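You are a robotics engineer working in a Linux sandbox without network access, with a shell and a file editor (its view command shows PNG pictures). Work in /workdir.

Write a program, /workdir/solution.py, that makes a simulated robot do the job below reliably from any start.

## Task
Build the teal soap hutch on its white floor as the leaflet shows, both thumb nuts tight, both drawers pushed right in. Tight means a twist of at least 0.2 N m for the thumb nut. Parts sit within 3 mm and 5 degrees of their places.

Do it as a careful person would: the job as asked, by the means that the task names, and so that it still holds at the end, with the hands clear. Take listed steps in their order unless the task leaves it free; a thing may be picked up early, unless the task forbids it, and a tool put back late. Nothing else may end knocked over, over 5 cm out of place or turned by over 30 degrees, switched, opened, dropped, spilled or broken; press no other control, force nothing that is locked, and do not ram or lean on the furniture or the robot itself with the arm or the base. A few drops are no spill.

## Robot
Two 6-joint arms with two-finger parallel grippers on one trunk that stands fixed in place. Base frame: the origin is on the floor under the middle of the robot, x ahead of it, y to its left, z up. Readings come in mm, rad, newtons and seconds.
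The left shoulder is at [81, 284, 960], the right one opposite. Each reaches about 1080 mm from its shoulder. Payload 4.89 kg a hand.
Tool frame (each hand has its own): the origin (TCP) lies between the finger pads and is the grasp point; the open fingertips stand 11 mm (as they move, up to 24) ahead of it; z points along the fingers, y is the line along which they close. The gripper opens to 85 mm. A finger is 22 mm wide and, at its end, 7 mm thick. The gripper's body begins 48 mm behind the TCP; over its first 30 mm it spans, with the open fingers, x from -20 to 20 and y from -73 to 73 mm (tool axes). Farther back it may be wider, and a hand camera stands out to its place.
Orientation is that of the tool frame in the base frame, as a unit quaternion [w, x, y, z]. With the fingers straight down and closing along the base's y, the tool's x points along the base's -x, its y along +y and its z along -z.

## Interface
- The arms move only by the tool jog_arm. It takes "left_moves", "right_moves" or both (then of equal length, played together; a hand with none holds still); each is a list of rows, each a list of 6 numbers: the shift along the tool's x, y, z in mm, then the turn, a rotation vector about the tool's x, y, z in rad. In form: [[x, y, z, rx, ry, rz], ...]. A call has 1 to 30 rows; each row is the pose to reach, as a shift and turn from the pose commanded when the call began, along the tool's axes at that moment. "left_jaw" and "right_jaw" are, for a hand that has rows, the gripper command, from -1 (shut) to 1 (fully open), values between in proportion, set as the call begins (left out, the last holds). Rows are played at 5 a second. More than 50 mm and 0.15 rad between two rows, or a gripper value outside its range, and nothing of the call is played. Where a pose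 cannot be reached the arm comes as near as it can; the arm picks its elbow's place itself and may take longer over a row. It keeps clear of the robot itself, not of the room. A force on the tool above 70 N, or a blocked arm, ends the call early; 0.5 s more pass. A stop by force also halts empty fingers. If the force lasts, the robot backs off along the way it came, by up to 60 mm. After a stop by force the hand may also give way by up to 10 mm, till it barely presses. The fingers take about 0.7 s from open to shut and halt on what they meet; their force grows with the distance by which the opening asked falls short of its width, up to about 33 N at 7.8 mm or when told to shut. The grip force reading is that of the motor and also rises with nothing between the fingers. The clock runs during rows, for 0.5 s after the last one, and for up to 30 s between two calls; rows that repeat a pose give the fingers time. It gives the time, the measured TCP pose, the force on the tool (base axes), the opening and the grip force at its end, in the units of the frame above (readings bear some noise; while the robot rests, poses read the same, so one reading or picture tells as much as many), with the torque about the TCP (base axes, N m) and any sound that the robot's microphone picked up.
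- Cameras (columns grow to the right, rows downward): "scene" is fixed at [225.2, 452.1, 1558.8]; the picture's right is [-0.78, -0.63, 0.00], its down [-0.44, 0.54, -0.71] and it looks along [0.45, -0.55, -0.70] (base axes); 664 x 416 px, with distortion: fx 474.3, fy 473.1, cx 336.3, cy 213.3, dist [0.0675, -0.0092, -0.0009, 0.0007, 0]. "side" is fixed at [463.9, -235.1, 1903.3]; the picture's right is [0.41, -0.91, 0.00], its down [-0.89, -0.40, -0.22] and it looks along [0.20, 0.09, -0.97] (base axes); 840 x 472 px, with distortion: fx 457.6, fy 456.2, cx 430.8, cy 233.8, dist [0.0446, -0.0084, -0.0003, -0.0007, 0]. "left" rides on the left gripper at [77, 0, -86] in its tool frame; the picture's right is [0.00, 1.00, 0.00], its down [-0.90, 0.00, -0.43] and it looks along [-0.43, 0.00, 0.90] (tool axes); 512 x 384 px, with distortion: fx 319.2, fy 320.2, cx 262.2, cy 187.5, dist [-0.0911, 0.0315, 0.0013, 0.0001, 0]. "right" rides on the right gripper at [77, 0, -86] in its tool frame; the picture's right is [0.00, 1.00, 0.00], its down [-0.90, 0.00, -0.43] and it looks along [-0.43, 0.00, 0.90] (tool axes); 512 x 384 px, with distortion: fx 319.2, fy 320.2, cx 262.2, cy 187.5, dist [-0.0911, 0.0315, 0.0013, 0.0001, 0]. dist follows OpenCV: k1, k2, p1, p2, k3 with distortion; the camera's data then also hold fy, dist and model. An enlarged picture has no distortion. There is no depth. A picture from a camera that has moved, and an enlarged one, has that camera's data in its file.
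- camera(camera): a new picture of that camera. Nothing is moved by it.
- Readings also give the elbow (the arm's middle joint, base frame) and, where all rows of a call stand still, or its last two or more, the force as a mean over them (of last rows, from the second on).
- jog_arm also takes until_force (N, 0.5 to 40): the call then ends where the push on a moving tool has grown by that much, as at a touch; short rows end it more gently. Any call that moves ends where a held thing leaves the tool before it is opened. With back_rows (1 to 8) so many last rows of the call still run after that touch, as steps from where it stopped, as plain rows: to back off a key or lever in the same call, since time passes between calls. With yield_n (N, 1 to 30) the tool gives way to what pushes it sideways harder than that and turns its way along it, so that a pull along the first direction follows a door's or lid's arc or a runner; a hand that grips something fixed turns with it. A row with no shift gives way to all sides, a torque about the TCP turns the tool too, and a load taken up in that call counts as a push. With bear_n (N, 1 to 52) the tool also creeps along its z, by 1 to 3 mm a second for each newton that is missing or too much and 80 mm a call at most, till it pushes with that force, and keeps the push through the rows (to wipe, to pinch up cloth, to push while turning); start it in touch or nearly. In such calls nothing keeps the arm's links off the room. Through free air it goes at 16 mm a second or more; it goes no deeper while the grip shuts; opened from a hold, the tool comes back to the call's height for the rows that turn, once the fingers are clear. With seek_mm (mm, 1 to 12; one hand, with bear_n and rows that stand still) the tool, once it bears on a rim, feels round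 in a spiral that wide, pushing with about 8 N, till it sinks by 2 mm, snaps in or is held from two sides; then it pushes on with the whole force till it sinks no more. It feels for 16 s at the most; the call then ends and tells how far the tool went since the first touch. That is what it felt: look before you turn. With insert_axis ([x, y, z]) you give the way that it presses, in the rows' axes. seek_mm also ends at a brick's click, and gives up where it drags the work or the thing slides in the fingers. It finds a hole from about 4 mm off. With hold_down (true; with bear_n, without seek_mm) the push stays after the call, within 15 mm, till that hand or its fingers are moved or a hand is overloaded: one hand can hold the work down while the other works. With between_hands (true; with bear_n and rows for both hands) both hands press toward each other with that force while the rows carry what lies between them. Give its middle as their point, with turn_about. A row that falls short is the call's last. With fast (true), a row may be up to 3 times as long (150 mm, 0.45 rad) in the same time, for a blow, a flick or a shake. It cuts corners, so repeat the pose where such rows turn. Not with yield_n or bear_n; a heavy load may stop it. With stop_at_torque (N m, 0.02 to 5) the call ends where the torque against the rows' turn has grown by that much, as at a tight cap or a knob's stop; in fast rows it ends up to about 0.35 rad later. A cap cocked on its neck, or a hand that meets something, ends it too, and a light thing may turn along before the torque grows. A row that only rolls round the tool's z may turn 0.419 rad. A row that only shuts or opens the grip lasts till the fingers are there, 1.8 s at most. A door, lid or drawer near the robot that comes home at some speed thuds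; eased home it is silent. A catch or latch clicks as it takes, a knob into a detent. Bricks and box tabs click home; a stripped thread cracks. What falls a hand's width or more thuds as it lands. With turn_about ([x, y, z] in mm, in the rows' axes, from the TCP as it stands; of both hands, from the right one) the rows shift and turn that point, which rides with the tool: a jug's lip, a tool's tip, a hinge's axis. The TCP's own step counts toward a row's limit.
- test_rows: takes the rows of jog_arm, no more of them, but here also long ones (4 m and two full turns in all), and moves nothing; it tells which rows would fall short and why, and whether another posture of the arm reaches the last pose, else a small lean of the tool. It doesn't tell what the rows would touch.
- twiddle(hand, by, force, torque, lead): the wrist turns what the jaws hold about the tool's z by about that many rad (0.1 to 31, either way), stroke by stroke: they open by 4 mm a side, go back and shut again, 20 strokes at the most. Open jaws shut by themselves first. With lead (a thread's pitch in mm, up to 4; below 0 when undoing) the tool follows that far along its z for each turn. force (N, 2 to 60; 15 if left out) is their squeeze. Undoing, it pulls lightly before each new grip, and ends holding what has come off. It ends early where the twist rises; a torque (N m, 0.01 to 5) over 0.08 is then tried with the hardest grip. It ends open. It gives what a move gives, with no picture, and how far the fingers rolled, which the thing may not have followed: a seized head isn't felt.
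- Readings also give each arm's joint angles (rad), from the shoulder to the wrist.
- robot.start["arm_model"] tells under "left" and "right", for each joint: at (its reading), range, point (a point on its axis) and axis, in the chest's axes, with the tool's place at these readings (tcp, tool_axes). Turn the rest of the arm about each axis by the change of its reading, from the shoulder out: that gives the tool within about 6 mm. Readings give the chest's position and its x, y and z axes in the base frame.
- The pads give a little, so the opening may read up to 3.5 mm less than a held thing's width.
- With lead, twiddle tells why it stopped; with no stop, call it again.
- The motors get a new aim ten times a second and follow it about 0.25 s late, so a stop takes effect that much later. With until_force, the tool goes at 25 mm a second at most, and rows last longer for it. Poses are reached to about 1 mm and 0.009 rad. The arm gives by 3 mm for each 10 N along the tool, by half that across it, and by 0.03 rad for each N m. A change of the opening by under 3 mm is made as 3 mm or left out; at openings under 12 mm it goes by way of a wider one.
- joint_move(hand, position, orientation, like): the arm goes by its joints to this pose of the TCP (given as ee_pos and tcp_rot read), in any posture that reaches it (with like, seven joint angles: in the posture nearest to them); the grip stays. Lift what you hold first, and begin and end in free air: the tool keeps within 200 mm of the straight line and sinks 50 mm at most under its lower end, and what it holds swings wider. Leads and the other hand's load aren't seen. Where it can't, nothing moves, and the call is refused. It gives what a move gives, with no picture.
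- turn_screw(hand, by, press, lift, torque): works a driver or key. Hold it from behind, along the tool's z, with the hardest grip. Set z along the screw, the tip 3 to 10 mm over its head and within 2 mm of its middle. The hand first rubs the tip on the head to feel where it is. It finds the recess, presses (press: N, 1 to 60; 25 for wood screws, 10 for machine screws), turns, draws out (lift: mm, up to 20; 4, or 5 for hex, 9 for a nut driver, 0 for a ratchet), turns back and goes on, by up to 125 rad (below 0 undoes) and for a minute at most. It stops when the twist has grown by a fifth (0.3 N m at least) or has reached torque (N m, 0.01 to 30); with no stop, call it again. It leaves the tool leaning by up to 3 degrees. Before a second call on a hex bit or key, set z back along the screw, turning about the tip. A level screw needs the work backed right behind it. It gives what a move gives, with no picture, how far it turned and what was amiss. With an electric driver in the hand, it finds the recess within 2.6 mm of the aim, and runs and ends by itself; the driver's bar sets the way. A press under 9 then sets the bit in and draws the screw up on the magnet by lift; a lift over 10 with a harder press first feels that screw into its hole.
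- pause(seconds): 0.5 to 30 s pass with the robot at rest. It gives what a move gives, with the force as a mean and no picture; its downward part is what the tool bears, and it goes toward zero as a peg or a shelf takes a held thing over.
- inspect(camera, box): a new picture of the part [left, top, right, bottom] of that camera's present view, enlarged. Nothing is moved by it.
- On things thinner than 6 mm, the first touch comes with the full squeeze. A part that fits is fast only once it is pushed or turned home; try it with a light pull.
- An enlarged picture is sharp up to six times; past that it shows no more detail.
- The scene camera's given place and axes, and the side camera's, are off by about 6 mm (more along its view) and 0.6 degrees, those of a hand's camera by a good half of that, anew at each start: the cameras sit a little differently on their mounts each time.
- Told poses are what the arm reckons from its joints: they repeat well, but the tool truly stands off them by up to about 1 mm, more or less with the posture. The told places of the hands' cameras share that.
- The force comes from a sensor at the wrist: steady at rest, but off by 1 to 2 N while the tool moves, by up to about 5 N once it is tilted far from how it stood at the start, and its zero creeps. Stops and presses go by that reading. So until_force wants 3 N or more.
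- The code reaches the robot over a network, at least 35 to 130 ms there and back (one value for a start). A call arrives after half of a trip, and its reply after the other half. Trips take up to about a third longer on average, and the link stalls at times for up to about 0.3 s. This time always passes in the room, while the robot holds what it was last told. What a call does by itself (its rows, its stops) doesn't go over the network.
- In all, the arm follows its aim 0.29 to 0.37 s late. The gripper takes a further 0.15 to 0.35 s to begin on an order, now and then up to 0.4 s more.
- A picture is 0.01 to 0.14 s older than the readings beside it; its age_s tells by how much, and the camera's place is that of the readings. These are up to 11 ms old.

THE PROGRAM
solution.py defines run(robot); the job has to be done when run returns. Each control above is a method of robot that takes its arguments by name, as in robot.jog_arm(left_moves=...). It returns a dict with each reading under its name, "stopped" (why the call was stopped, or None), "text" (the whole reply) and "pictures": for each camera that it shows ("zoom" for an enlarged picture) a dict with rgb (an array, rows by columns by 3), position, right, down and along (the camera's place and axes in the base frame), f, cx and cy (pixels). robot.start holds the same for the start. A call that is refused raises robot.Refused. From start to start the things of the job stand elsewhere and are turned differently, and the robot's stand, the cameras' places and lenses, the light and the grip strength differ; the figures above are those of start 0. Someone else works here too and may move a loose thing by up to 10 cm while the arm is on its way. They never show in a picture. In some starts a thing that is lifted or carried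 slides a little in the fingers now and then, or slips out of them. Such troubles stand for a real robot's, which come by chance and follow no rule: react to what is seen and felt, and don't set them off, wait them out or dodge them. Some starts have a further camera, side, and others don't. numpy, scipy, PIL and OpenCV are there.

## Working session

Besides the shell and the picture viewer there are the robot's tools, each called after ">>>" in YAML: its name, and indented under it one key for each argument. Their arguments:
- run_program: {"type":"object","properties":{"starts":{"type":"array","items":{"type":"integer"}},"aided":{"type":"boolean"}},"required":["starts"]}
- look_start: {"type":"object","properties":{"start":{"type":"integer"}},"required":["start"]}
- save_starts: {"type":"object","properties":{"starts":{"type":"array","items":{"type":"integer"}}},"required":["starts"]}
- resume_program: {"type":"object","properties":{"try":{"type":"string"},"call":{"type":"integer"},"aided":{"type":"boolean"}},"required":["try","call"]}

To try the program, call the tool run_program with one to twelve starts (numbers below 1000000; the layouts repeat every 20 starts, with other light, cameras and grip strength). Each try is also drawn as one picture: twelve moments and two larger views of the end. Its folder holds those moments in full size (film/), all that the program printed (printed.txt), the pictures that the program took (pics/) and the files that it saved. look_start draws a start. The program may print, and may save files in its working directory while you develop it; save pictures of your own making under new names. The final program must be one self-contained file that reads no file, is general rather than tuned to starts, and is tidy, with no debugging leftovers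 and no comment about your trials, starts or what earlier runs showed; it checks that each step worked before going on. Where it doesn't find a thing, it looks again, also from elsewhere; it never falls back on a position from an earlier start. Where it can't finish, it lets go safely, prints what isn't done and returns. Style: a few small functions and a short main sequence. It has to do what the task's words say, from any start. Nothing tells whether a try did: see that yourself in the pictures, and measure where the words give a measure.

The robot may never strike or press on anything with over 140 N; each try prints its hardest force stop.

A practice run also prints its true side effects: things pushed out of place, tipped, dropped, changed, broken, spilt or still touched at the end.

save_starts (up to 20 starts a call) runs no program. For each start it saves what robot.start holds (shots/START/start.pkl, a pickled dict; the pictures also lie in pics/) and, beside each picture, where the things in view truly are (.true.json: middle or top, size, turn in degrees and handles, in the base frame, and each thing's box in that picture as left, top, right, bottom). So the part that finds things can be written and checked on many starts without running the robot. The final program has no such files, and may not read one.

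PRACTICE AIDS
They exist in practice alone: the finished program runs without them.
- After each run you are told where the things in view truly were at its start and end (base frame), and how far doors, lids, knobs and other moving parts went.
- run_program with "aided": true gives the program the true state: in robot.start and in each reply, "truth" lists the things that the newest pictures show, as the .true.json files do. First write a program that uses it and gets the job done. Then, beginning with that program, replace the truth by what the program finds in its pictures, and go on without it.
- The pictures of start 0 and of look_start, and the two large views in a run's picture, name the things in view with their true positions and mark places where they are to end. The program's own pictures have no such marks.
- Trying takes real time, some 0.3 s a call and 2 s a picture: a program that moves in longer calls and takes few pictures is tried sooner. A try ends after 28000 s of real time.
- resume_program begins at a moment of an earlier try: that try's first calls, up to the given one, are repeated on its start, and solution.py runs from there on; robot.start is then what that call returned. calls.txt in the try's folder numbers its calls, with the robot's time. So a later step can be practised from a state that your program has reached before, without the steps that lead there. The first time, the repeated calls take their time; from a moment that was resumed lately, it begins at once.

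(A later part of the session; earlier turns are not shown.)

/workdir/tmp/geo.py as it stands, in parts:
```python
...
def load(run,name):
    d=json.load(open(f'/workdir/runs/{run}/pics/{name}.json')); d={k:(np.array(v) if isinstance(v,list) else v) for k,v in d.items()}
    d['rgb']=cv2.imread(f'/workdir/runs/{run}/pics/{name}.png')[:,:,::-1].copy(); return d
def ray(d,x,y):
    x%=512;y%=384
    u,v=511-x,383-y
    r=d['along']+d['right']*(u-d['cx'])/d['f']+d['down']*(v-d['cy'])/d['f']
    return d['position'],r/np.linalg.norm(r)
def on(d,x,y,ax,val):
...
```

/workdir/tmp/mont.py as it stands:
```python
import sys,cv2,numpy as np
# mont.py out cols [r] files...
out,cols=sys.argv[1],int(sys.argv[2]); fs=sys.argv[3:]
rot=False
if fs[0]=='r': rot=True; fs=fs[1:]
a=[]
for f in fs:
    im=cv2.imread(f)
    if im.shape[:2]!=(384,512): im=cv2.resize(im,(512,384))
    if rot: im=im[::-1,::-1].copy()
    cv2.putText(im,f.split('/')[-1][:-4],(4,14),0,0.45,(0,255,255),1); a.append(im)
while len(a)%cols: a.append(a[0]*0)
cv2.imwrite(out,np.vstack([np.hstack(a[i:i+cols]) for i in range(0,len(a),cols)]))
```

>>> run_program:
  starts: [0,2,5,7,12,16,18,11]
  aided: true

```text
start 0: the program ran to its end; ended at 45 s after 33 calls; force stops 0; side effects: none; picture: runs/008_start0/film.png
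truly, at the start (base frame, mm): hutch dowel middle [650.0, 279.0, 762.0], turned -90.0 degrees; hutch dowel middle [650.0, 243.0, 762.0], turned -90.0 degrees; hutch dowel middle [650.0, 207.0, 762.0], turned -90.0 degrees; hutch dowel middle [650.0, 171.0, 762.0], turned -90.0 degrees; left cheek middle [830.0, 216.0, 840.0], turned -90.0 degrees; right cheek middle [830.0, 154.0, 840.0], turned -90.0 degrees; back panel middle [835.0, 285.0, 826.0], turned 0.0 degrees; divided shelf middle [920.0, -451.0, 761.0], turned -101.0 degrees; token drawer middle [712.0, -386.0, 765.0], turned -87.0 degrees; token drawer middle [730.0, -624.0, 765.0], turned -2.0 degrees; gallery rod middle [845.0, 85.0, 769.0], turned 0.0 degrees; hutch roof middle [669.0, -140.0, 761.0], turned -91.0 degrees; thumb nut middle [684.0, 69.0, 748.0], turned -171.0 degrees; thumb nut middle [703.0, 151.0, 748.0], turned 168.0 degrees
truly, at the end (base frame, mm): hutch dowel middle [650.0, 279.0, 762.0], turned -90.0 degrees; hutch dowel middle [650.0, 243.0, 762.0], turned -90.0 degrees; hutch dowel middle [650.0, 207.0, 762.0], turned -90.0 degrees; hutch dowel middle [650.0, 171.0, 762.0], turned -90.0 degrees; left cheek middle [830.0, 216.0, 840.0], turned -90.0 degrees; right cheek middle [830.0, 154.0, 840.0], turned -90.0 degrees; back panel middle [835.0, 285.0, 826.0], turned 0.0 degrees; divided shelf middle [920.0, -451.0, 761.0], turned -101.0 degrees; token drawer middle [712.0, -386.0, 765.0], turned -87.0 degrees; token drawer middle [730.0, -624.0, 765.0], turned -2.0 degrees; gallery rod middle [845.0, 85.0, 769.0], turned 0.0 degrees; hutch roof middle [669.0, -140.0, 761.0], turned -91.0 degrees; thumb nut middle [684.0, 69.0, 748.0], turned -171.0 degrees; thumb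 nut middle [703.0, 151.0, 748.0], turned 168.0 degrees

start 2: the program ran to its end; ended at 47 s after 33 calls; force stops 0; side effects: none; picture: runs/008_start2/film.png
truly, at the start (base frame, mm): hutch dowel middle [650.0, 329.0, 762.0], turned -90.0 degrees; hutch dowel middle [650.0, 293.0, 762.0], turned -90.0 degrees; hutch dowel middle [650.0, 257.0, 762.0], turned -90.0 degrees; hutch dowel middle [650.0, 221.0, 762.0], turned -90.0 degrees; left cheek middle [830.0, 266.0, 840.0], turned -90.0 degrees; right cheek middle [830.0, 204.0, 840.0], turned -90.0 degrees; back panel middle [835.0, 335.0, 826.0], turned 0.0 degrees; divided shelf middle [908.0, -386.0, 761.0], turned 94.0 degrees; token drawer middle [712.0, -328.0, 765.0], turned -93.0 degrees; token drawer middle [690.0, -512.0, 765.0], turned -22.0 degrees; gallery rod middle [845.0, 135.0, 769.0], turned 0.0 degrees; hutch roof middle [685.0, -83.0, 761.0], turned -89.0 degrees; thumb nut middle [634.0, 114.0, 748.0], turned -106.0 degrees; thumb nut middle [709.0, 238.0, 748.0], turned 13.0 degrees; hutch floor middle [850.0, -80.0, 755.0], turned -90.0 degrees
truly, at the end (base frame, mm): hutch dowel middle [650.0, 329.0, 762.0], turned -90.0 degrees; hutch dowel middle [650.0, 293.0, 762.0], turned -90.0 degrees; hutch dowel middle [650.0, 257.0, 762.0], turned -90.0 degrees; hutch dowel middle [650.0, 221.0, 762.0], turned -90.0 degrees; left cheek middle [830.0, 266.0, 840.0], turned -90.0 degrees; right cheek middle [830.0, 204.0, 840.0], turned -90.0 degrees; back panel middle [835.0, 335.0, 826.0], turned 0.0 degrees; divided shelf middle [908.0, -386.0, 761.0], turned 94.0 degrees; token drawer middle [712.0, -328.0, 765.0], turned -93.0 degrees; token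 drawer middle [690.0, -512.0, 765.0], turned -22.0 degrees; gallery rod middle [845.0, 135.0, 769.0], turned 0.0 degrees; hutch roof middle [685.0, -83.0, 761.0], turned -89.0 degrees; thumb nut middle [634.0, 114.0, 748.0], turned -106.0 degrees; thumb nut middle [709.0, 238.0, 748.0], turned 13.0 degrees

start 5: the program ran to its end; ended at 44 s after 33 calls; force stops 0; side effects: none; picture: runs/008_start5/film.png
truly, at the start (base frame, mm): hutch dowel middle [650.0, 129.0, 762.0], turned -90.0 degrees; hutch dowel middle [650.0, 93.0, 762.0], turned -90.0 degrees; hutch dowel middle [650.0, 57.0, 762.0], turned -90.0 degrees; hutch dowel middle [650.0, 21.0, 762.0], turned -90.0 degrees; left cheek middle [830.0, 66.0, 840.0], turned -90.0 degrees; right cheek middle [830.0, 4.0, 840.0], turned -90.0 degrees; back panel middle [835.0, 135.0, 826.0], turned 0.0 degrees; divided shelf middle [905.0, -605.0, 761.0], turned -90.0 degrees; token drawer middle [699.0, -548.0, 765.0], turned -91.0 degrees; token drawer middle [711.0, -755.0, 765.0], turned -33.0 degrees; gallery rod middle [845.0, -65.0, 769.0], turned 0.0 degrees; hutch roof middle [696.0, -259.0, 761.0], turned -91.0 degrees; thumb nut middle [632.0, -55.0, 748.0], turned 66.0 degrees; thumb nut middle [696.0, -11.0, 748.0], turned 9.0 degrees; hutch floor middle [850.0, -280.0, 755.0], turned -90.0 degrees
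truly, at the end (base frame, mm): hutch dowel middle [650.0, 129.0, 762.0], turned -90.0 degrees; hutch dowel middle [650.0, 93.0, 762.0], turned -90.0 degrees; hutch dowel middle [650.0, 57.0, 762.0], turned -90.0 degrees; hutch dowel middle [650.0, 21.0, 762.0], turned -90.0 degrees; left cheek middle [830.0, 66.0, 840.0], turned -90.0 degrees; right cheek middle [830.0, 4.0, 840.0], turned -90.0 degrees; back panel middle [835.0, 135.0, 826.0], turned 0.0 degrees; divided shelf middle [905.0, -605.0, 761.0], turned -90.0 degrees; token drawer middle [699.0, -548.0, 765.0], turned -91.0 degrees; token drawer middle [711.0, -755.0, 765.0], turned -33.0 degrees; gallery rod middle [845.0, -65.0, 769.0], turned 0.0 degrees; hutch roof middle [696.0, -259.0, 761.0], turned -91.0 degrees; thumb nut middle [632.0, -55.0, 748.0], turned 66.0 degrees; thumb nut middle [696.0, -11.0, 748.0], turned 9.0 degrees

start 7: the program ran to its end; ended at 46 s after 33 calls; force stops 0; side effects: none; picture: runs/008_start7/film.png
truly, at the start (base frame, mm): hutch dowel middle [650.0, 129.0, 762.0], turned -90.0 degrees; hutch dowel middle [650.0, 93.0, 762.0], turned -90.0 degrees; hutch dowel middle [650.0, 57.0, 762.0], turned -90.0 degrees; hutch dowel middle [650.0, 21.0, 762.0], turned -90.0 degrees; left cheek middle [830.0, 66.0, 840.0], turned -90.0 degrees; right cheek middle [830.0, 4.0, 840.0], turned -90.0 degrees; back panel middle [835.0, 135.0, 826.0], turned 0.0 degrees; divided shelf middle [911.0, -619.0, 761.0], turned -90.0 degrees; token drawer middle [711.0, -541.0, 765.0], turned -95.0 degrees; token drawer middle [724.0, -765.0, 765.0], turned 177.0 degrees; gallery rod middle [845.0, -65.0, 769.0], turned 0.0 degrees; hutch roof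 middle [679.0, -239.0, 761.0], turned 95.0 degrees; thumb nut middle [646.0, -47.0, 748.0], turned 47.0 degrees; thumb nut middle [710.0, 11.0, 748.0], turned 12.0 degrees; hutch floor middle [850.0, -280.0, 755.0], turned -90.0 degrees
truly, at the end (base frame, mm): hutch dowel middle [650.0, 129.0, 762.0], turned -90.0 degrees; hutch dowel middle [650.0, 93.0, 762.0], turned -90.0 degrees; hutch dowel middle [650.0, 57.0, 762.0], turned -90.0 degrees; hutch dowel middle [650.0, 21.0, 762.0], turned -90.0 degrees; left cheek middle [830.0, 66.0, 840.0], turned -90.0 degrees; right cheek middle [830.0, 4.0, 840.0], turned -90.0 degrees; back panel middle [835.0, 135.0, 826.0], turned 0.0 degrees; divided shelf middle [911.0, -619.0, 761.0], turned -90.0 degrees; token drawer middle [711.0, -541.0, 765.0], turned -95.0 degrees; token drawer middle [724.0, -765.0, 765.0], turned 177.0 degrees; gallery rod middle [845.0, -65.0, 769.0], turned 0.0 degrees; hutch roof middle [679.0, -239.0, 761.0], turned 95.0 degrees; thumb nut middle [646.0, -47.0, 748.0], turned 47.0 degrees; thumb nut middle [710.0, 11.0, 748.0], turned 12.0 degrees

start 12: the program ran to its end; ended at 46 s after 33 calls; force stops 0; side effects: none; picture: runs/008_start12/film.png
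truly, at the start (base frame, mm): hutch dowel middle [700.0, 229.0, 762.0], turned -90.0 degrees; hutch dowel middle [700.0, 193.0, 762.0], turned -90.0 degrees; hutch dowel middle [700.0, 157.0, 762.0], turned -90.0 degrees; hutch dowel middle [700.0, 121.0, 762.0], turned -90.0 degrees; left cheek middle [880.0, 166.0, 840.0], turned -90.0 degrees; right cheek middle [880.0, 104.0, 840.0], turned -90.0 degrees; back panel middle [885.0, 235.0, 826.0], turned 0.0 degrees; divided shelf middle [949.0, -495.0, 761.0], turned -89.0 degrees; token drawer middle [751.0, -415.0, 765.0], turned -95.0 degrees; token drawer middle [749.0, -607.0, 765.0], turned -83.0 degrees; gallery rod middle [895.0, 35.0, 769.0], turned 0.0 degrees; hutch roof middle [759.0, -180.0, 761.0], turned -89.0 degrees; thumb nut middle [679.0, -73.0, 748.0], turned -81.0 degrees; thumb nut middle [756.0, 114.0, 748.0], turned 13.0 degrees
truly, at the end (base frame, mm): hutch dowel middle [700.0, 229.0, 762.0], turned -90.0 degrees; hutch dowel middle [700.0, 193.0, 762.0], turned -90.0 degrees; hutch dowel middle [700.0, 157.0, 762.0], turned -90.0 degrees; hutch dowel middle [700.0, 121.0, 762.0], turned -90.0 degrees; left cheek middle [880.0, 166.0, 840.0], turned -90.0 degrees; right cheek middle [880.0, 104.0, 840.0], turned -90.0 degrees; back panel middle [885.0, 235.0, 826.0], turned 0.0 degrees; divided shelf middle [949.0, -495.0, 761.0], turned -89.0 degrees; token drawer middle [751.0, -415.0, 765.0], turned -95.0 degrees; token drawer middle [749.0, -607.0, 765.0], turned -83.0 degrees; gallery rod middle [895.0, 35.0, 769.0], turned 0.0 degrees; hutch roof middle [759.0, -180.0, 761.0], turned -89.0 degrees; thumb nut middle [679.0, -73.0, 748.0], turned -81.0 degrees; thumb nut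 middle [756.0, 114.0, 748.0], turned 13.0 degrees

start 16: the program ran to its end; ended at 48 s after 33 calls; force stops 0; side effects: none; picture: runs/008_start16/film.png
truly, at the start (base frame, mm): hutch dowel middle [700.0, 329.0, 762.0], turned -90.0 degrees; hutch dowel middle [700.0, 293.0, 762.0], turned -90.0 degrees; hutch dowel middle [700.0, 257.0, 762.0], turned -90.0 degrees; hutch dowel middle [700.0, 221.0, 762.0], turned -90.0 degrees; left cheek middle [880.0, 266.0, 840.0], turned -90.0 degrees; right cheek middle [880.0, 204.0, 840.0], turned -90.0 degrees; back panel middle [885.0, 335.0, 826.0], turned 0.0 degrees; divided shelf middle [1002.0, -438.0, 761.0], turned -89.0 degrees; token drawer middle [803.0, -336.0, 765.0], turned -79.0 degrees; token drawer middle [778.0, -539.0, 765.0], turned 127.0 degrees; gallery rod middle [895.0, 135.0, 769.0], turned 0.0 degrees; hutch roof middle [731.0, -72.0, 761.0], turned -93.0 degrees; thumb nut middle [672.0, 120.0, 748.0], turned -77.0 degrees; thumb nut middle [753.0, 241.0, 748.0], turned -121.0 degrees
truly, at the end (base frame, mm): hutch dowel middle [700.0, 329.0, 762.0], turned -90.0 degrees; hutch dowel middle [700.0, 293.0, 762.0], turned -90.0 degrees; hutch dowel middle [700.0, 257.0, 762.0], turned -90.0 degrees; hutch dowel middle [700.0, 221.0, 762.0], turned -90.0 degrees; left cheek middle [880.0, 266.0, 840.0], turned -90.0 degrees; right cheek middle [880.0, 204.0, 840.0], turned -90.0 degrees; back panel middle [885.0, 335.0, 826.0], turned 0.0 degrees; divided shelf middle [1002.0, -438.0, 761.0], turned -89.0 degrees; token drawer middle [803.0, -336.0, 765.0], turned -79.0 degrees; token drawer middle [778.0, -539.0, 765.0], turned 127.0 degrees;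 gallery rod middle [895.0, 135.0, 769.0], turned 0.0 degrees; hutch roof middle [731.0, -72.0, 761.0], turned -93.0 degrees; thumb nut middle [672.0, 120.0, 748.0], turned -77.0 degrees; thumb nut middle [753.0, 241.0, 748.0], turned -121.0 degrees

start 18: the program ran to its end; ended at 46 s after 33 calls; force stops 0; side effects: none; picture: runs/008_start18/film.png
truly, at the start (base frame, mm): hutch dowel middle [700.0, 279.0, 762.0], turned -90.0 degrees; hutch dowel middle [700.0, 243.0, 762.0], turned -90.0 degrees; hutch dowel middle [700.0, 207.0, 762.0], turned -90.0 degrees; hutch dowel middle [700.0, 171.0, 762.0], turned -90.0 degrees; left cheek middle [880.0, 216.0, 840.0], turned -90.0 degrees; right cheek middle [880.0, 154.0, 840.0], turned -90.0 degrees; back panel middle [885.0, 285.0, 826.0], turned 0.0 degrees; divided shelf middle [975.0, -457.0, 761.0], turned 88.0 degrees; token drawer middle [758.0, -385.0, 765.0], turned -85.0 degrees; token drawer middle [771.0, -574.0, 765.0], turned 20.0 degrees; gallery rod middle [895.0, 85.0, 769.0], turned 0.0 degrees; hutch roof middle [728.0, -143.0, 761.0], turned -102.0 degrees; thumb nut middle [738.0, 50.0, 748.0], turned 155.0 degrees; thumb nut middle [751.0, 131.0, 748.0], turned 67.0 degrees; hutch floor middle [900.0, -130.0, 755.0], turned -90.0 degrees
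truly, at the end (base frame, mm): hutch dowel middle [700.0, 279.0, 762.0], turned -90.0 degrees; hutch dowel middle [700.0, 243.0, 762.0], turned -90.0 degrees; hutch dowel middle [700.0, 207.0, 762.0], turned -90.0 degrees; hutch dowel middle [700.0, 171.0, 762.0], turned -90.0 degrees; left cheek middle [880.0, 216.0, 840.0], turned -90.0 degrees; right cheek middle [880.0, 154.0, 840.0], turned -90.0 degrees; back panel middle [885.0, 285.0, 826.0], turned 0.0 degrees; divided shelf middle [975.0, -457.0, 761.0], turned 88.0 degrees; token drawer middle [758.0, -385.0, 765.0], turned -85.0 degrees; token drawer middle [771.0, -574.0, 765.0], turned 20.0 degrees; gallery rod middle [895.0, 85.0, 769.0], turned 0.0 degrees; hutch roof middle [728.0, -143.0, 761.0], turned -102.0 degrees; thumb nut middle [738.0, 50.0, 748.0], turned 155.0 degrees; thumb nut middle [751.0, 131.0, 748.0], turned 67.0 degrees

start 11: the program ran to its end; ended at 49 s after 33 calls; force stops 0; side effects: none; picture: runs/008_start11/film.png
truly, at the start (base frame, mm): hutch dowel middle [650.0, 329.0, 762.0], turned -90.0 degrees; hutch dowel middle [650.0, 293.0, 762.0], turned -90.0 degrees; hutch dowel middle [650.0, 257.0, 762.0], turned -90.0 degrees; hutch dowel middle [650.0, 221.0, 762.0], turned -90.0 degrees; left cheek middle [830.0, 266.0, 840.0], turned -90.0 degrees; right cheek middle [830.0, 204.0, 840.0], turned -90.0 degrees; back panel middle [835.0, 335.0, 826.0], turned 0.0 degrees; divided shelf middle [908.0, -396.0, 761.0], turned -88.0 degrees; token drawer middle [719.0, -326.0, 765.0], turned -96.0 degrees; token drawer middle [681.0, -542.0, 765.0], turned -96.0 degrees; gallery rod middle [845.0, 135.0, 769.0], turned 0.0 degrees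; hutch roof middle [657.0, -85.0, 761.0], turned -91.0 degrees; thumb nut middle [645.0, 156.0, 748.0], turned 133.0 degrees; thumb nut middle [609.0, 223.0, 748.0], turned 116.0 degrees
truly, at the end (base frame, mm): hutch dowel middle [650.0, 329.0, 762.0], turned -90.0 degrees; hutch dowel middle [650.0, 293.0, 762.0], turned -90.0 degrees; hutch dowel middle [650.0, 257.0, 762.0], turned -90.0 degrees; hutch dowel middle [650.0, 221.0, 762.0], turned -90.0 degrees; left cheek middle [830.0, 266.0, 840.0], turned -90.0 degrees; right cheek middle [830.0, 204.0, 840.0], turned -90.0 degrees; back panel middle [835.0, 335.0, 826.0], turned 0.0 degrees; divided shelf middle [908.0, -396.0, 761.0], turned -88.0 degrees; token drawer middle [719.0, -326.0, 765.0], turned -96.0 degrees; token drawer middle [681.0, -542.0, 765.0], turned -96.0 degrees; gallery rod middle [845.0, 135.0, 769.0], turned 0.0 degrees; hutch roof middle [657.0, -85.0, 761.0], turned -91.0 degrees; thumb nut middle [645.0, 156.0, 748.0], turned 133.0 degrees; thumb nut middle [609.0, 223.0, 748.0], turned 116.0 degrees
```

```bash
ls /workdir/runs
```

```text
002_start2
003_start0
004_start0
005_start0
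006_start0
007_start0
008_start0
008_start11
008_start12
008_start16
008_start18
008_start2
008_start5
008_start7
```

```bash
cd /workdir
python3 - <<'E'
import pickle,cv2,numpy as np
rows=[]
for s in (2,16,5):
    sh,T,f=pickle.load(open(f'/workdir/runs/008_start{s}/shots.pkl','rb'))
    rows.append(np.hstack([cv2.resize(p['rgb'][::-1,::-1,::-1],(384,288),interpolation=cv2.INTER_AREA) for p in (sh[3],sh[1],sh[2],sh[0])]))
cv2.imwrite('/workdir/tmp/m1.png',np.vstack(rows))
E
```

```text
(no output)
```

View /workdir/tmp/m1.png

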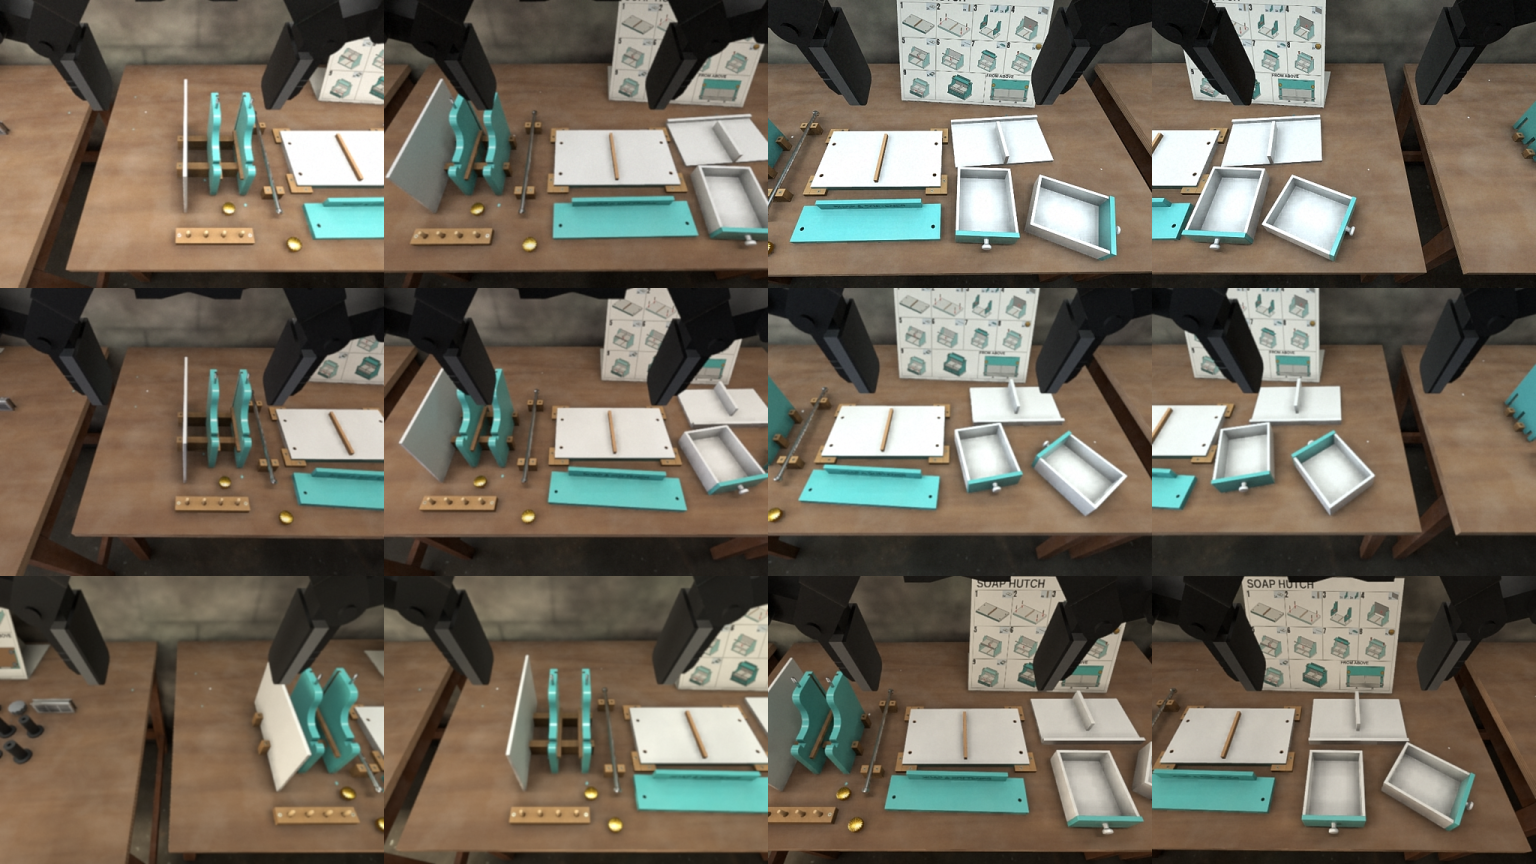

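```bash
mkdir -p /workdir/src; cd /workdir/src; cat > a_geom.py <<'E'
"""Builds the soap hutch in the leaflet's order, guided by the two hand cameras.

Lengths are in mm and poses are 4 x 4 matrices in the base frame. A part's own axes are those
that it has in the finished hutch: x to the back, y to the left, z up.
"""
import itertools

import cv2
import numpy as np
from scipy.spatial.transform import Rotation

X, Y, Z = np.eye(3)
HANDS = ("left", "right")


class Trouble(Exception):
    """A step that did not work."""


# ---------------------------------------------------------------- poses

def shift(x=0.0, y=0.0, z=0.0):
    pose = np.eye(4)
    pose[:3, 3] = x, y, z
    return pose


def twist(step):
    """The pose that shifts by step[:3] and turns by the rotation vector step[3:]."""
    pose = shift(*step[:3])
    pose[:3, :3] = Rotation.from_rotvec(step[3:]).as_matrix()
    return pose


def turn(axis, degrees):
    return twist(np.r_[0, 0, 0, axis * np.radians(degrees)])


def inv(pose):
    return np.linalg.inv(pose)


def step_between(a, b):
    """The shift and turn that lead from pose a to pose b, along the axes of a."""
    way = inv(a) @ b
    return np.r_[way[:3, 3], Rotation.from_matrix(way[:3, :3]).as_rotvec()]


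def placed(pose, points):
    return np.asarray(points) @ pose[:3, :3].T + pose[:3, 3]


def unit(v):
    return v / np.maximum(np.linalg.norm(v, axis=-1, keepdims=True), 1e-9)


# ---------------------------------------------------------------- shapes

def prism(colour, outline, axis, low, high):
    """The faces and edges of an outline that is drawn out along the axis 0, 1 or 2."""
    ring = np.array(outline, float)
    if cv2.contourArea(ring.astype(np.float32), True) < 0:
        ring = ring[::-1]
    run = unit(np.roll(ring, -1, 0) - ring)
    out = np.insert(np.c_[run[:, 1], -run[:, 0]], axis, 0, 1)
    a, b = (np.insert(ring, axis, level, 1) for level in sorted((low, high)))
    up = np.eye(3)[axis]
    faces, edges = [(a, -up, colour, False), (b, up, colour, False)], []
    for i in range(len(ring)):
        j = (i + 1) % len(ring)
        rounded = max(out[i] @ out[i - 1], out[i] @ out[j]) > 0.8
        faces.append((np.array([a[i], a[j], b[j], b[i]]), out[i], colour, rounded))
        edges += [(a[i], a[j], out[i], -up), (b[i], b[j], out[i], up), (a[i], b[i], out[i - 1], out[i])]
    return faces, edges


def box(colour, xs, ys, zs):
    return prism(colour, [(xs[0], ys[0]), (xs[1], ys[0]), (xs[1], ys[1]), (xs[0], ys[1])], 2, *zs)


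def arc(centre, radius, start, end, count):
    angles = np.radians(np.linspace(start, end, count))
    return list(np.c_[np.cos(angles), np.sin(angles)] * radius + centre)


def peg(colour, centre, width, axis, low, high):
    return prism(colour, arc(centre, width / 2, 0, 342, 20), axis, low, high)


def both(size):
    return -size / 2, size / 2


class Thing:
    """A rigid thing made of prisms, with its pose as last measured."""

    def __init__(self, name, solids, pose=None):
        self.name, self.pose = name, pose
        self.faces = [face for faces, _ in solids for face in faces]
        self.edges = np.array([edge for _, edges in solids for edge in edges])
E
cat > b_see.py <<'E'

# ---------------------------------------------------------------- fitting shapes to pictures

LAB = {"bench": (42, 10, 16), "white": (72, 1, 4), "teal": (55, -30, -3), "wood": (50, 14, 30),
       "pale": (62, 10, 28), "brass": (55, 3, 48), "steel": (42, 0, 2), "dark": (12, 2, 3)}


class Picture:
    """An undistorted picture; its pose has the columns right, down, along and position."""

    def __init__(self, data, hand, mount):
        self.hand, self.f, self.centre = hand, data["f"], np.array([data["cx"], data["cy"]])
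        self.pose = shift(*data["position"])
        axes = np.array([data["right"], data["down"], data["along"]]).T
        self.pose[:3, :3] = Rotation.from_matrix(axes).as_matrix()
        self.pose = self.pose @ mount
        rgb = cv2.GaussianBlur(data["rgb"].astype(np.float32) / 255, (0, 0), 0.7)
        self.lab = cv2.cvtColor(rgb, cv2.COLOR_RGB2Lab)
        self.size = np.array(self.lab.shape[1::-1])
        self.hands = []

    def project(self, points):
        """Pixels and depths of points of the base frame."""
        local = placed(inv(self.pose), points)
        return local[..., :2] / np.maximum(local[..., 2:], 1) * self.f + self.centre, local[..., 2]


def render(picture, things):
    """The nearness (one over depth), look and colour that each pixel ought to have."""
    near = np.zeros(picture.size[::-1], np.float32)
    index = np.zeros(near.shape, np.int32)
    looks, colours = [hash(("bench", 0, 0, 2))], [LAB["bench"]]
    for thing in things + picture.hands:
        view = inv(picture.pose) @ thing.pose
        for corners, normal, colour, rounded in thing.faces:
            local, facing = placed(view, corners), view[:3, :3] @ normal
            if facing @ local[0] >= 0 or local[:, 2].min() < 8:
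                continue
            pixels = local[:, :2] / local[:, 2:] * picture.f + picture.centre
            low = np.maximum(pixels.min(0).astype(int), 0)
            high = np.minimum(pixels.max(0).astype(int) + 2, picture.size)
            if (high <= low).any():
                continue
            inside = np.zeros((high - low)[::-1], np.uint8)
            cv2.fillPoly(inside, [np.round((pixels - low) * 16).astype(np.int32)], 1, shift=4)
            u, v = ((np.arange(low[k], high[k]) - picture.centre[k]) / picture.f for k in (0, 1))
            nearness = (facing[0] * u + facing[1] * v[:, None] + facing[2]) / (facing @ local[0])
            nearness = nearness.clip(1 / local[:, 2].max(), 1 / local[:, 2].min())
            window = np.s_[low[1]:high[1], low[0]:high[0]]
            front = (inside > 0) & (nearness > near[window])
            near[window][front], index[window][front] = nearness[front], len(looks)
            way = () if rounded else np.round(2 * thing.pose[:3, :3] @ normal).astype(int).tolist()
            looks.append(hash((colour, *way)))
            colours.append(LAB[colour])
    return cv2.erode(near, np.ones((3, 3))), np.array(looks)[index], np.array(colours, np.float32)[index]


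def outline(picture, thing, rendering):
    """Points on the edges of a thing that the picture ought to show.

    Gives the points, their pixels, the direction across the edge, the colour step to expect
    in that direction, and whether the edge stands apart from others.
    """
    a, b = placed(thing.pose, thing.edges[:, 0]), placed(thing.pose, thing.edges[:, 1])
    normals = thing.edges[:, 2:] @ thing.pose[:3, :3].T
    front = np.einsum("eki,ei->ek", normals, picture.pose[:3, 3] - a) > 0
    sharp = (normals[:, 0] * normals[:, 1]).sum(1) < 0.8
    (from_pixel, from_depth), (to_pixel, to_depth) = picture.project(a), picture.project(b)
    shown = ((front.sum(1) == 1) | (front.all(1) & sharp)) & (np.minimum(from_depth, to_depth) > 20)
    counts = np.ceil(np.linalg.norm(to_pixel - from_pixel, axis=1) / 4).clip(1, 300).astype(int) * shown
    edge = np.repeat(np.arange(len(a)), counts)
    along = (np.arange(len(edge)) - (np.cumsum(counts) - counts)[edge] + 0.5) / counts[edge]
    points = a[edge] + along[:, None] * (b - a)[edge]
    pixels, depth = picture.project(points)
    across = unit(to_pixel - from_pixel)[edge, ::-1] * [1, -1]
    near, look, colour = rendering

    def beside(image, offset):
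        u, v = np.round(pixels + offset * across).clip(0, picture.size - 1).astype(int).T
        return image[v, u]

    keep = ((pixels > 5) & (pixels < picture.size - 6)).all(1) & (beside(near, 0) * (depth - 2) < 1)
    keep &= beside(look, -1.6) != beside(look, 1.6)
    apart = (beside(look, -4) == beside(look, -1.6)) & (beside(look, 4) == beside(look, 1.6))
    step = beside(colour, 1.6) - beside(colour, -1.6)
    return points[keep], pixels[keep], across[keep], step[keep], apart[keep]


def contrast(picture, pixels, across, step, reach):
    """How strong an edge of the expected sense is at each pixel from -reach to reach across."""
    line = pixels[:, None] + np.arange(-reach - 1, reach + 2)[:, None] * across[:, None]
    aside = 1.2 * across[:, None, ::-1] * [1, -1]
    lab = sum(cv2.remap(picture.lab, (line + k * aside).astype(np.float32), None, cv2.INTER_LINEAR,
                        borderMode=cv2.BORDER_REPLICATE) for k in (-1, 0, 1)) / 3
    slope = (lab[:, 2:] - lab[:, :-2]) / 2
    sense = np.einsum("npi,ni->np", unit(slope), unit(step * [0.5, 1, 1]))
    return np.linalg.norm(slope, axis=2) * np.where(step.any(1)[:, None], (1 + 2 * sense).clip(0, 1), 1)


def leverage(picture, points, across, pose):
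    """How far each point moves across its edge, in pixels, for a small step of pose."""
    local = placed(inv(picture.pose), points)
    inward = -(across * local[:, :2]).sum(1) / local[:, 2]
    pull = np.c_[across, inward] * picture.f / local[:, 2:] @ picture.pose[:3, :3].T @ pose[:3, :3]
    return np.c_[pull, np.cross(placed(inv(pose), points), pull)]


def best_step(strength, rows, spread):
    """The step, within about its spread, that lays the most points on edges."""
    strength = cv2.GaussianBlur((strength / (strength + 3)).astype(np.float32), (7, 1), 1.2)
    strength[:, [0, -1]] = strength.mean()
    reach, random = strength.shape[1] // 2, np.random.default_rng(0)
    best, every = np.zeros((1, 6)), max(1, len(rows) // 500)
    for scale in (1.0, 0.4, 0.2, 0.1):
        steps = np.r_[best, best[random.integers(len(best), size=2500)] + random.normal(size=(2500, 6)) * spread * scale]
        at = np.round(steps @ rows[::every].T + reach).astype(int).clip(0, 2 * reach)
        score = strength[::every][np.arange(at.shape[1]), at].mean(1) - 0.003 * ((steps / spread) ** 2).sum(1)
        best = steps[np.argsort(-score)[:20]]
    return best[0]


def nearest_peaks(strength, expected, width):
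    """For each point the offset of the edge near the expected one, and how much it counts."""
    before, here, after = strength[:, :-2], strength[:, 1:-1], strength[:, 2:]
    offset = np.arange(here.shape[1]) - here.shape[1] // 2
    offset = offset + (0.5 * (before - after) / np.minimum(before + after - 2 * here, -1e-6)).clip(-1, 1)
    peak = (here >= before) & (here > after)
    weight = peak * here ** 2 / (here ** 2 + 2) * np.exp(-0.5 * ((offset - expected[:, None]) / width) ** 2)
    pick = np.arange(len(weight)), weight.argmax(1)
    return offset[pick], weight[pick]


def fit(pictures, scene, spreads, anchors=(), wobble=(1e-3, 1e-6), mount=(1e-3, 1e-6)):
    """Moves things, each by about its spread at most, till their edges lie on those in the pictures.

    Anchors are things that stay. Each picture may be off by wobble (mm, rad), and all of them
    together by mount. Gives the share of its edges that each thing was found to have, and the
    correction of the mount.
    """
    things, movers = [*spreads, *anchors], [*spreads, *pictures]
    spread = np.concatenate([*spreads.values(), *[np.repeat(wobble, 3)] * len(pictures), np.repeat(mount, 3)])
    moved = np.zeros(len(spread))
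    for reach, widths in ((30, (3, 2, 1.5)), (8, (2.5, 1.5, 1, 1)), (4, (1.2, 1, 0.8, 0.8))):
        rows, strength, trust, owner = [np.zeros((0, len(spread)))], [np.zeros((0, 2 * reach + 1))], [], []
        for picture in pictures:
            rendering = render(picture, things + [t for t in scene if t not in things])
            for k, thing in enumerate(things):
                points, pixels, across, step, apart = outline(picture, thing, rendering)
                if len(points):
                    row = np.zeros((len(points), len(movers) + 1, 6))
                    row[:, -1] = row[:, movers.index(picture)] = -leverage(picture, points, across, picture.pose)
                    if thing in spreads:
                        row[:, k] = leverage(picture, points, across, thing.pose)
                    rows.append(row.reshape(len(points), -1))
                    strength.append(contrast(picture, pixels, across, step, reach))
                    trust += list(np.where(apart, 0.3, 0.04))
                    owner += [k] * len(points)
        rows, strength, owner = np.vstack(rows), np.vstack(strength), np.array(owner)
        step = np.zeros(len(spread))
        for k, thing in enumerate(spreads if reach > 10 else ()):
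            block = np.s_[6 * k:6 * k + 6]
            if (owner == k).any():
                step[block] = best_step(strength[owner == k], rows[owner == k, block], spread[block])
        for width in widths:
            offset, weight = nearest_peaks(strength, rows @ step, width)
            weighted = rows.T * (weight * trust)
            step = np.linalg.solve(weighted @ rows + np.diag(spread ** -2.0), weighted @ offset - moved / spread ** 2)
        moved += step
        for k, mover in enumerate(movers):
            mover.pose = mover.pose @ twist(step[6 * k:6 * k + 6] + step[-6:] * (mover in pictures))
    found = {thing: (weight[owner == k] > 0.2).sum() / ((owner == k).sum() + 5) for k, thing in enumerate(things)}
    return found, twist(moved[-6:])
E
cd ..; cat > tmp/dims.py <<'E'
import sys,pickle,json,glob
exec(open('/workdir/src/a_geom.py').read()); exec(open('/workdir/src/b_see.py').read())
np.set_printoptions(precision=2,suppress=True,linewidth=160)
D=dict(ft=18,hf=-53,hb=43,hy=135,hd=8.5,gw=8,g0=-72,g1=72,gh=12,
 ct=15,ch=166,cl=105,n0=-65,n1=-54,nz=92,r1=11,r2=18,s0=-35,s1=0,sx=37.5,sd=6,sh=25,gr0=71,gr1=78,grd=6,l0=-75,l1=68,lz0=55,lz1=62,lw=8,
 sw=253,sl=154,st=12,lt=8,lh=22,dv=8,d0=-35,d1=77,dh=42,
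 rt=15,rw=75,cw=220,cth=9,crh=43,rhx=-10,rhd=8,
 dw=121,bw=118,dl=153,dft=10,dwall=6,dhh=50,bh=48,dfl=5,kz=25,kl=18,kd=18,kt=6,ks=9,
 rd=10,cap=10,capd=16,pw=265,ph=163,pt=6,kw=158,kdp=30,kh=16,nd=26,nh=13)
def models(d):
    g=type('g',(),d)
    def cheek(s):
        prof=[(-85,0),(85,0),(85,g.ch)]+arc((g.s1+g.r2,g.ch-g.r2),g.r2,90,180,6)+arc((g.s0,g.cl+g.s1-g.s0),g.s1-g.s0,0,-90,8)+[(g.n1,g.cl),(g.n1,g.nz),(g.n0,g.nz),(g.n0,g.cl)]+arc((-85+g.r1,g.cl-g.r1),g.r1,90,180,5)
        h=g.ct/2
        return [prism('teal',prof,1,-h,h),peg('steel',(g.sx,0),g.sd,2,g.ch,g.ch+g.sh),box('wood',(g.l0,g.l1),(-s*h,-s*(h+g.lw)),(g.lz0,g.lz1)),
                box('wood',(g.gr0,g.gr1),(-s*(h+.02),-s*(h-g.grd)),(1,g.ch+.02))]
    x0=-g.dl/2; w=g.bw/2
    return {'floor':[box('white',(-84.9,85),both(300),(0,g.ft)),box('teal',(-85,-84.9),both(300),(0,g.ft-.01)),box('wood',(g.g0,g.g1),both(g.gw),(g.ft,g.ft+g.gh))]+[peg('dark',(x,y),g.hd,2,g.ft,g.ft+.05) for x in (g.hf,g.hb) for y in (-g.hy,g.hy)],
     'left cheek':cheek(1),'right cheek':cheek(-1),
     'shelf':[prism('white',[(-g.sl/2,0),(g.sl/2,0),(g.sl/2,g.st),(-g.sl/2+g.lt,g.st),(-g.sl/2+g.lt,g.lh),(-g.sl/2,g.lh)],1,*both(g.sw)),box('white',(g.d0,g.d1),both(g.dv),(g.st,g.dh))],
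     'roof':[box('teal',both(g.rw),both(300),(0,g.rt)),box('teal',(g.rw/2-g.cth,g.rw/2),both(g.cw),(g.rt,g.crh))]+[peg('dark',(g.rhx,y),g.rhd,2,g.rt,g.rt+.05) for y in (-g.hy,g.hy)],
     'drawer':[box('teal',(x0,x0+g.dft),both(g.dw),(0,g.dhh)),box('white',(x0+g.dft,-x0),both(g.bw),(0,g.dfl)),
        prism('white',[(x0+g.dft,-w),(-x0,-w),(-x0,w),(x0+g.dft,w),(x0+g.dft,w-g.dwall),(-x0-g.dwall,w-g.dwall),(-x0-g.dwall,g.dwall-w),(x0+g.dft,g.dwall-w)],2,0,g.bh),
        peg('white',(0,g.kz),g.ks,0,x0-g.kl+g.kt,x0),peg('white',(0,g.kz),g.kd,0,x0-g.kl,x0-g.kl+g.kt)],
     'rod':[peg('steel',(0,0),g.rd,1,*both(309-2*g.cap))]+[peg('steel',(0,0),g.capd,1,s*(154.5-g.cap),s*154.5) for s in(-1,1)],
     'panel':[box('white',both(g.pt),both(g.pw),(0,g.ph))],
     'rack':[box('wood',both(g.kdp),both(g.kw),(0,g.kh))]+[peg('pale',(0,y),8,2,5,39) for y in(-54,-18,18,54)],
     'nut':[peg('brass',(0,0),g.nd,2,2,2+g.nh)]}
def things_of(T,f,d=D):
    M=models(d); out=[Thing('floor',M['floor'],shift(f[0],f[1],740))]
    for t in T:
        n=t['name'];c=t['centre'];P=lambda z,yaw=t['yaw']+90:shift(c[0],c[1],z)@turn(Z,yaw)
        if n=='left cheek': out.append(Thing(n,M[n],P(745)@shift(0,4,0)))
        if n=='right cheek': out.append(Thing(n,M[n],P(745)@shift(0,-4,0)))
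        if n=='back panel': out.append(Thing('panel',M['panel'],P(745)))
        if n=='divided shelf': out.append(Thing('shelf',M['shelf'],P(740)))
        if n=='hutch roof': out.append(Thing('roof',M['roof'],P(740)))
        if n=='token drawer': out.append(Thing('drawer',M['drawer'],P(740)@shift(9,0,0)))
        if n=='gallery rod': out.append(Thing('rod',M['rod'],P(769)))
        if n=='thumb nut': out.append(Thing('nut',M['nut'],P(740)))
    out.append(Thing('rack',M['rack'],shift(f[0]-200,f[1]+355,740)))
    return out
def overlay(p,things,rgb,k=1):
    im=cv2.resize(rgb[:,:,::-1],None,fx=k,fy=k,interpolation=cv2.INTER_CUBIC); r=render(p,things)
    for t in things:
        pts,px,ac,st,ap=outline(p,t,r)
        if not len(pts): continue
        o,w=nearest_peaks(contrast(p,px,ac,st,4),np.zeros(len(px)),0.8)
        for q,ww in zip(px,w):
            u,v=np.round((q+.5)*k-.5).astype(int); im[v:v+k,u:u+k]=(0,255,0) if ww>0.2 else (0,0,255)
    return im[::-1,::-1].copy()
def load005():
    out=[]
    for f in sorted(glob.glob('/workdir/runs/005_start0/pics/*zoom.json')):
        d=json.load(open(f)); d['rgb']=cv2.imread(f[:-4]+'png')[:,:,::-1]; d['hand']='right' if int(f.split('/')[-1][:3])<45 else 'left'; out.append(d)
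    return out
if __name__=='__main__':
    import time
    sh,T,f=pickle.load(open('/workdir/runs/008_start0/shots.pkl','rb'))
    th=things_of(T,f); sh=load005(); ims=[]
    for s in sh:
        p=Picture(s,s['hand'],np.eye(4)); t0=time.time()
        fo,m=fit([p],th,{},th,wobble=(3,.01))
        print(round(time.time()-t0,2),{t.name:round(v,2) for t,v in fo.items() if v>0})
        ims.append(overlay(p,th,s['rgb']))
    cv2.imwrite('/workdir/tmp/m1.png',np.vstack([np.hstack([ims[i] for i in r]) for r in((0,3,4),(6,8,11))]))
E
python3 tmp/dims.py | sed 's/np.float64//g'
```

```text
0.08 {'floor': (0.85), 'shelf': (0.4), 'drawer': (0.78), 'rod': (0.34)}
0.09 {'floor': (0.85), 'shelf': (0.42), 'drawer': (0.83), 'rod': (0.37), 'roof': (0.83)}
0.09 {'floor': (0.6), 'shelf': (0.36), 'drawer': (0.14), 'roof': (0.08)}
0.08 {'floor': (0.67), 'shelf': (0.71), 'drawer': (0.67)}
0.1 {'floor': (0.69), 'shelf': (0.36), 'drawer': (0.72), 'roof': (0.67)}
0.07 {'shelf': (0.24), 'drawer': (0.65)}
0.1 {'floor': (0.49), 'left cheek': (0.44), 'right cheek': (0.6), 'panel': (0.83), 'rod': (0.58), 'nut': (0.48), 'rack': (0.71)}
0.1 {'floor': (0.69), 'left cheek': (0.82), 'right cheek': (0.75), 'panel': (0.85), 'rod': (0.66)}
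0.1 {'floor': (0.65), 'left cheek': (0.77), 'right cheek': (0.78), 'panel': (0.93), 'rod': (0.57), 'nut': (0.59)}
0.08 {'floor': (0.52), 'right cheek': (0.74), 'rod': (0.29), 'roof': (0.47), 'nut': (0.48), 'rack': (0.39)}
0.08 {'left cheek': (0.93), 'right cheek': (0.77), 'panel': (0.8), 'nut': (0.54), 'rack': (0.57)}
0.12 {'floor': (0.54), 'left cheek': (0.5), 'right cheek': (0.45), 'panel': (0.93), 'shelf': (0.59), 'drawer': (0.05), 'rod': (0.46), 'roof': (0.87), 'nut': (0.79), 'rack': (0.71)}
```

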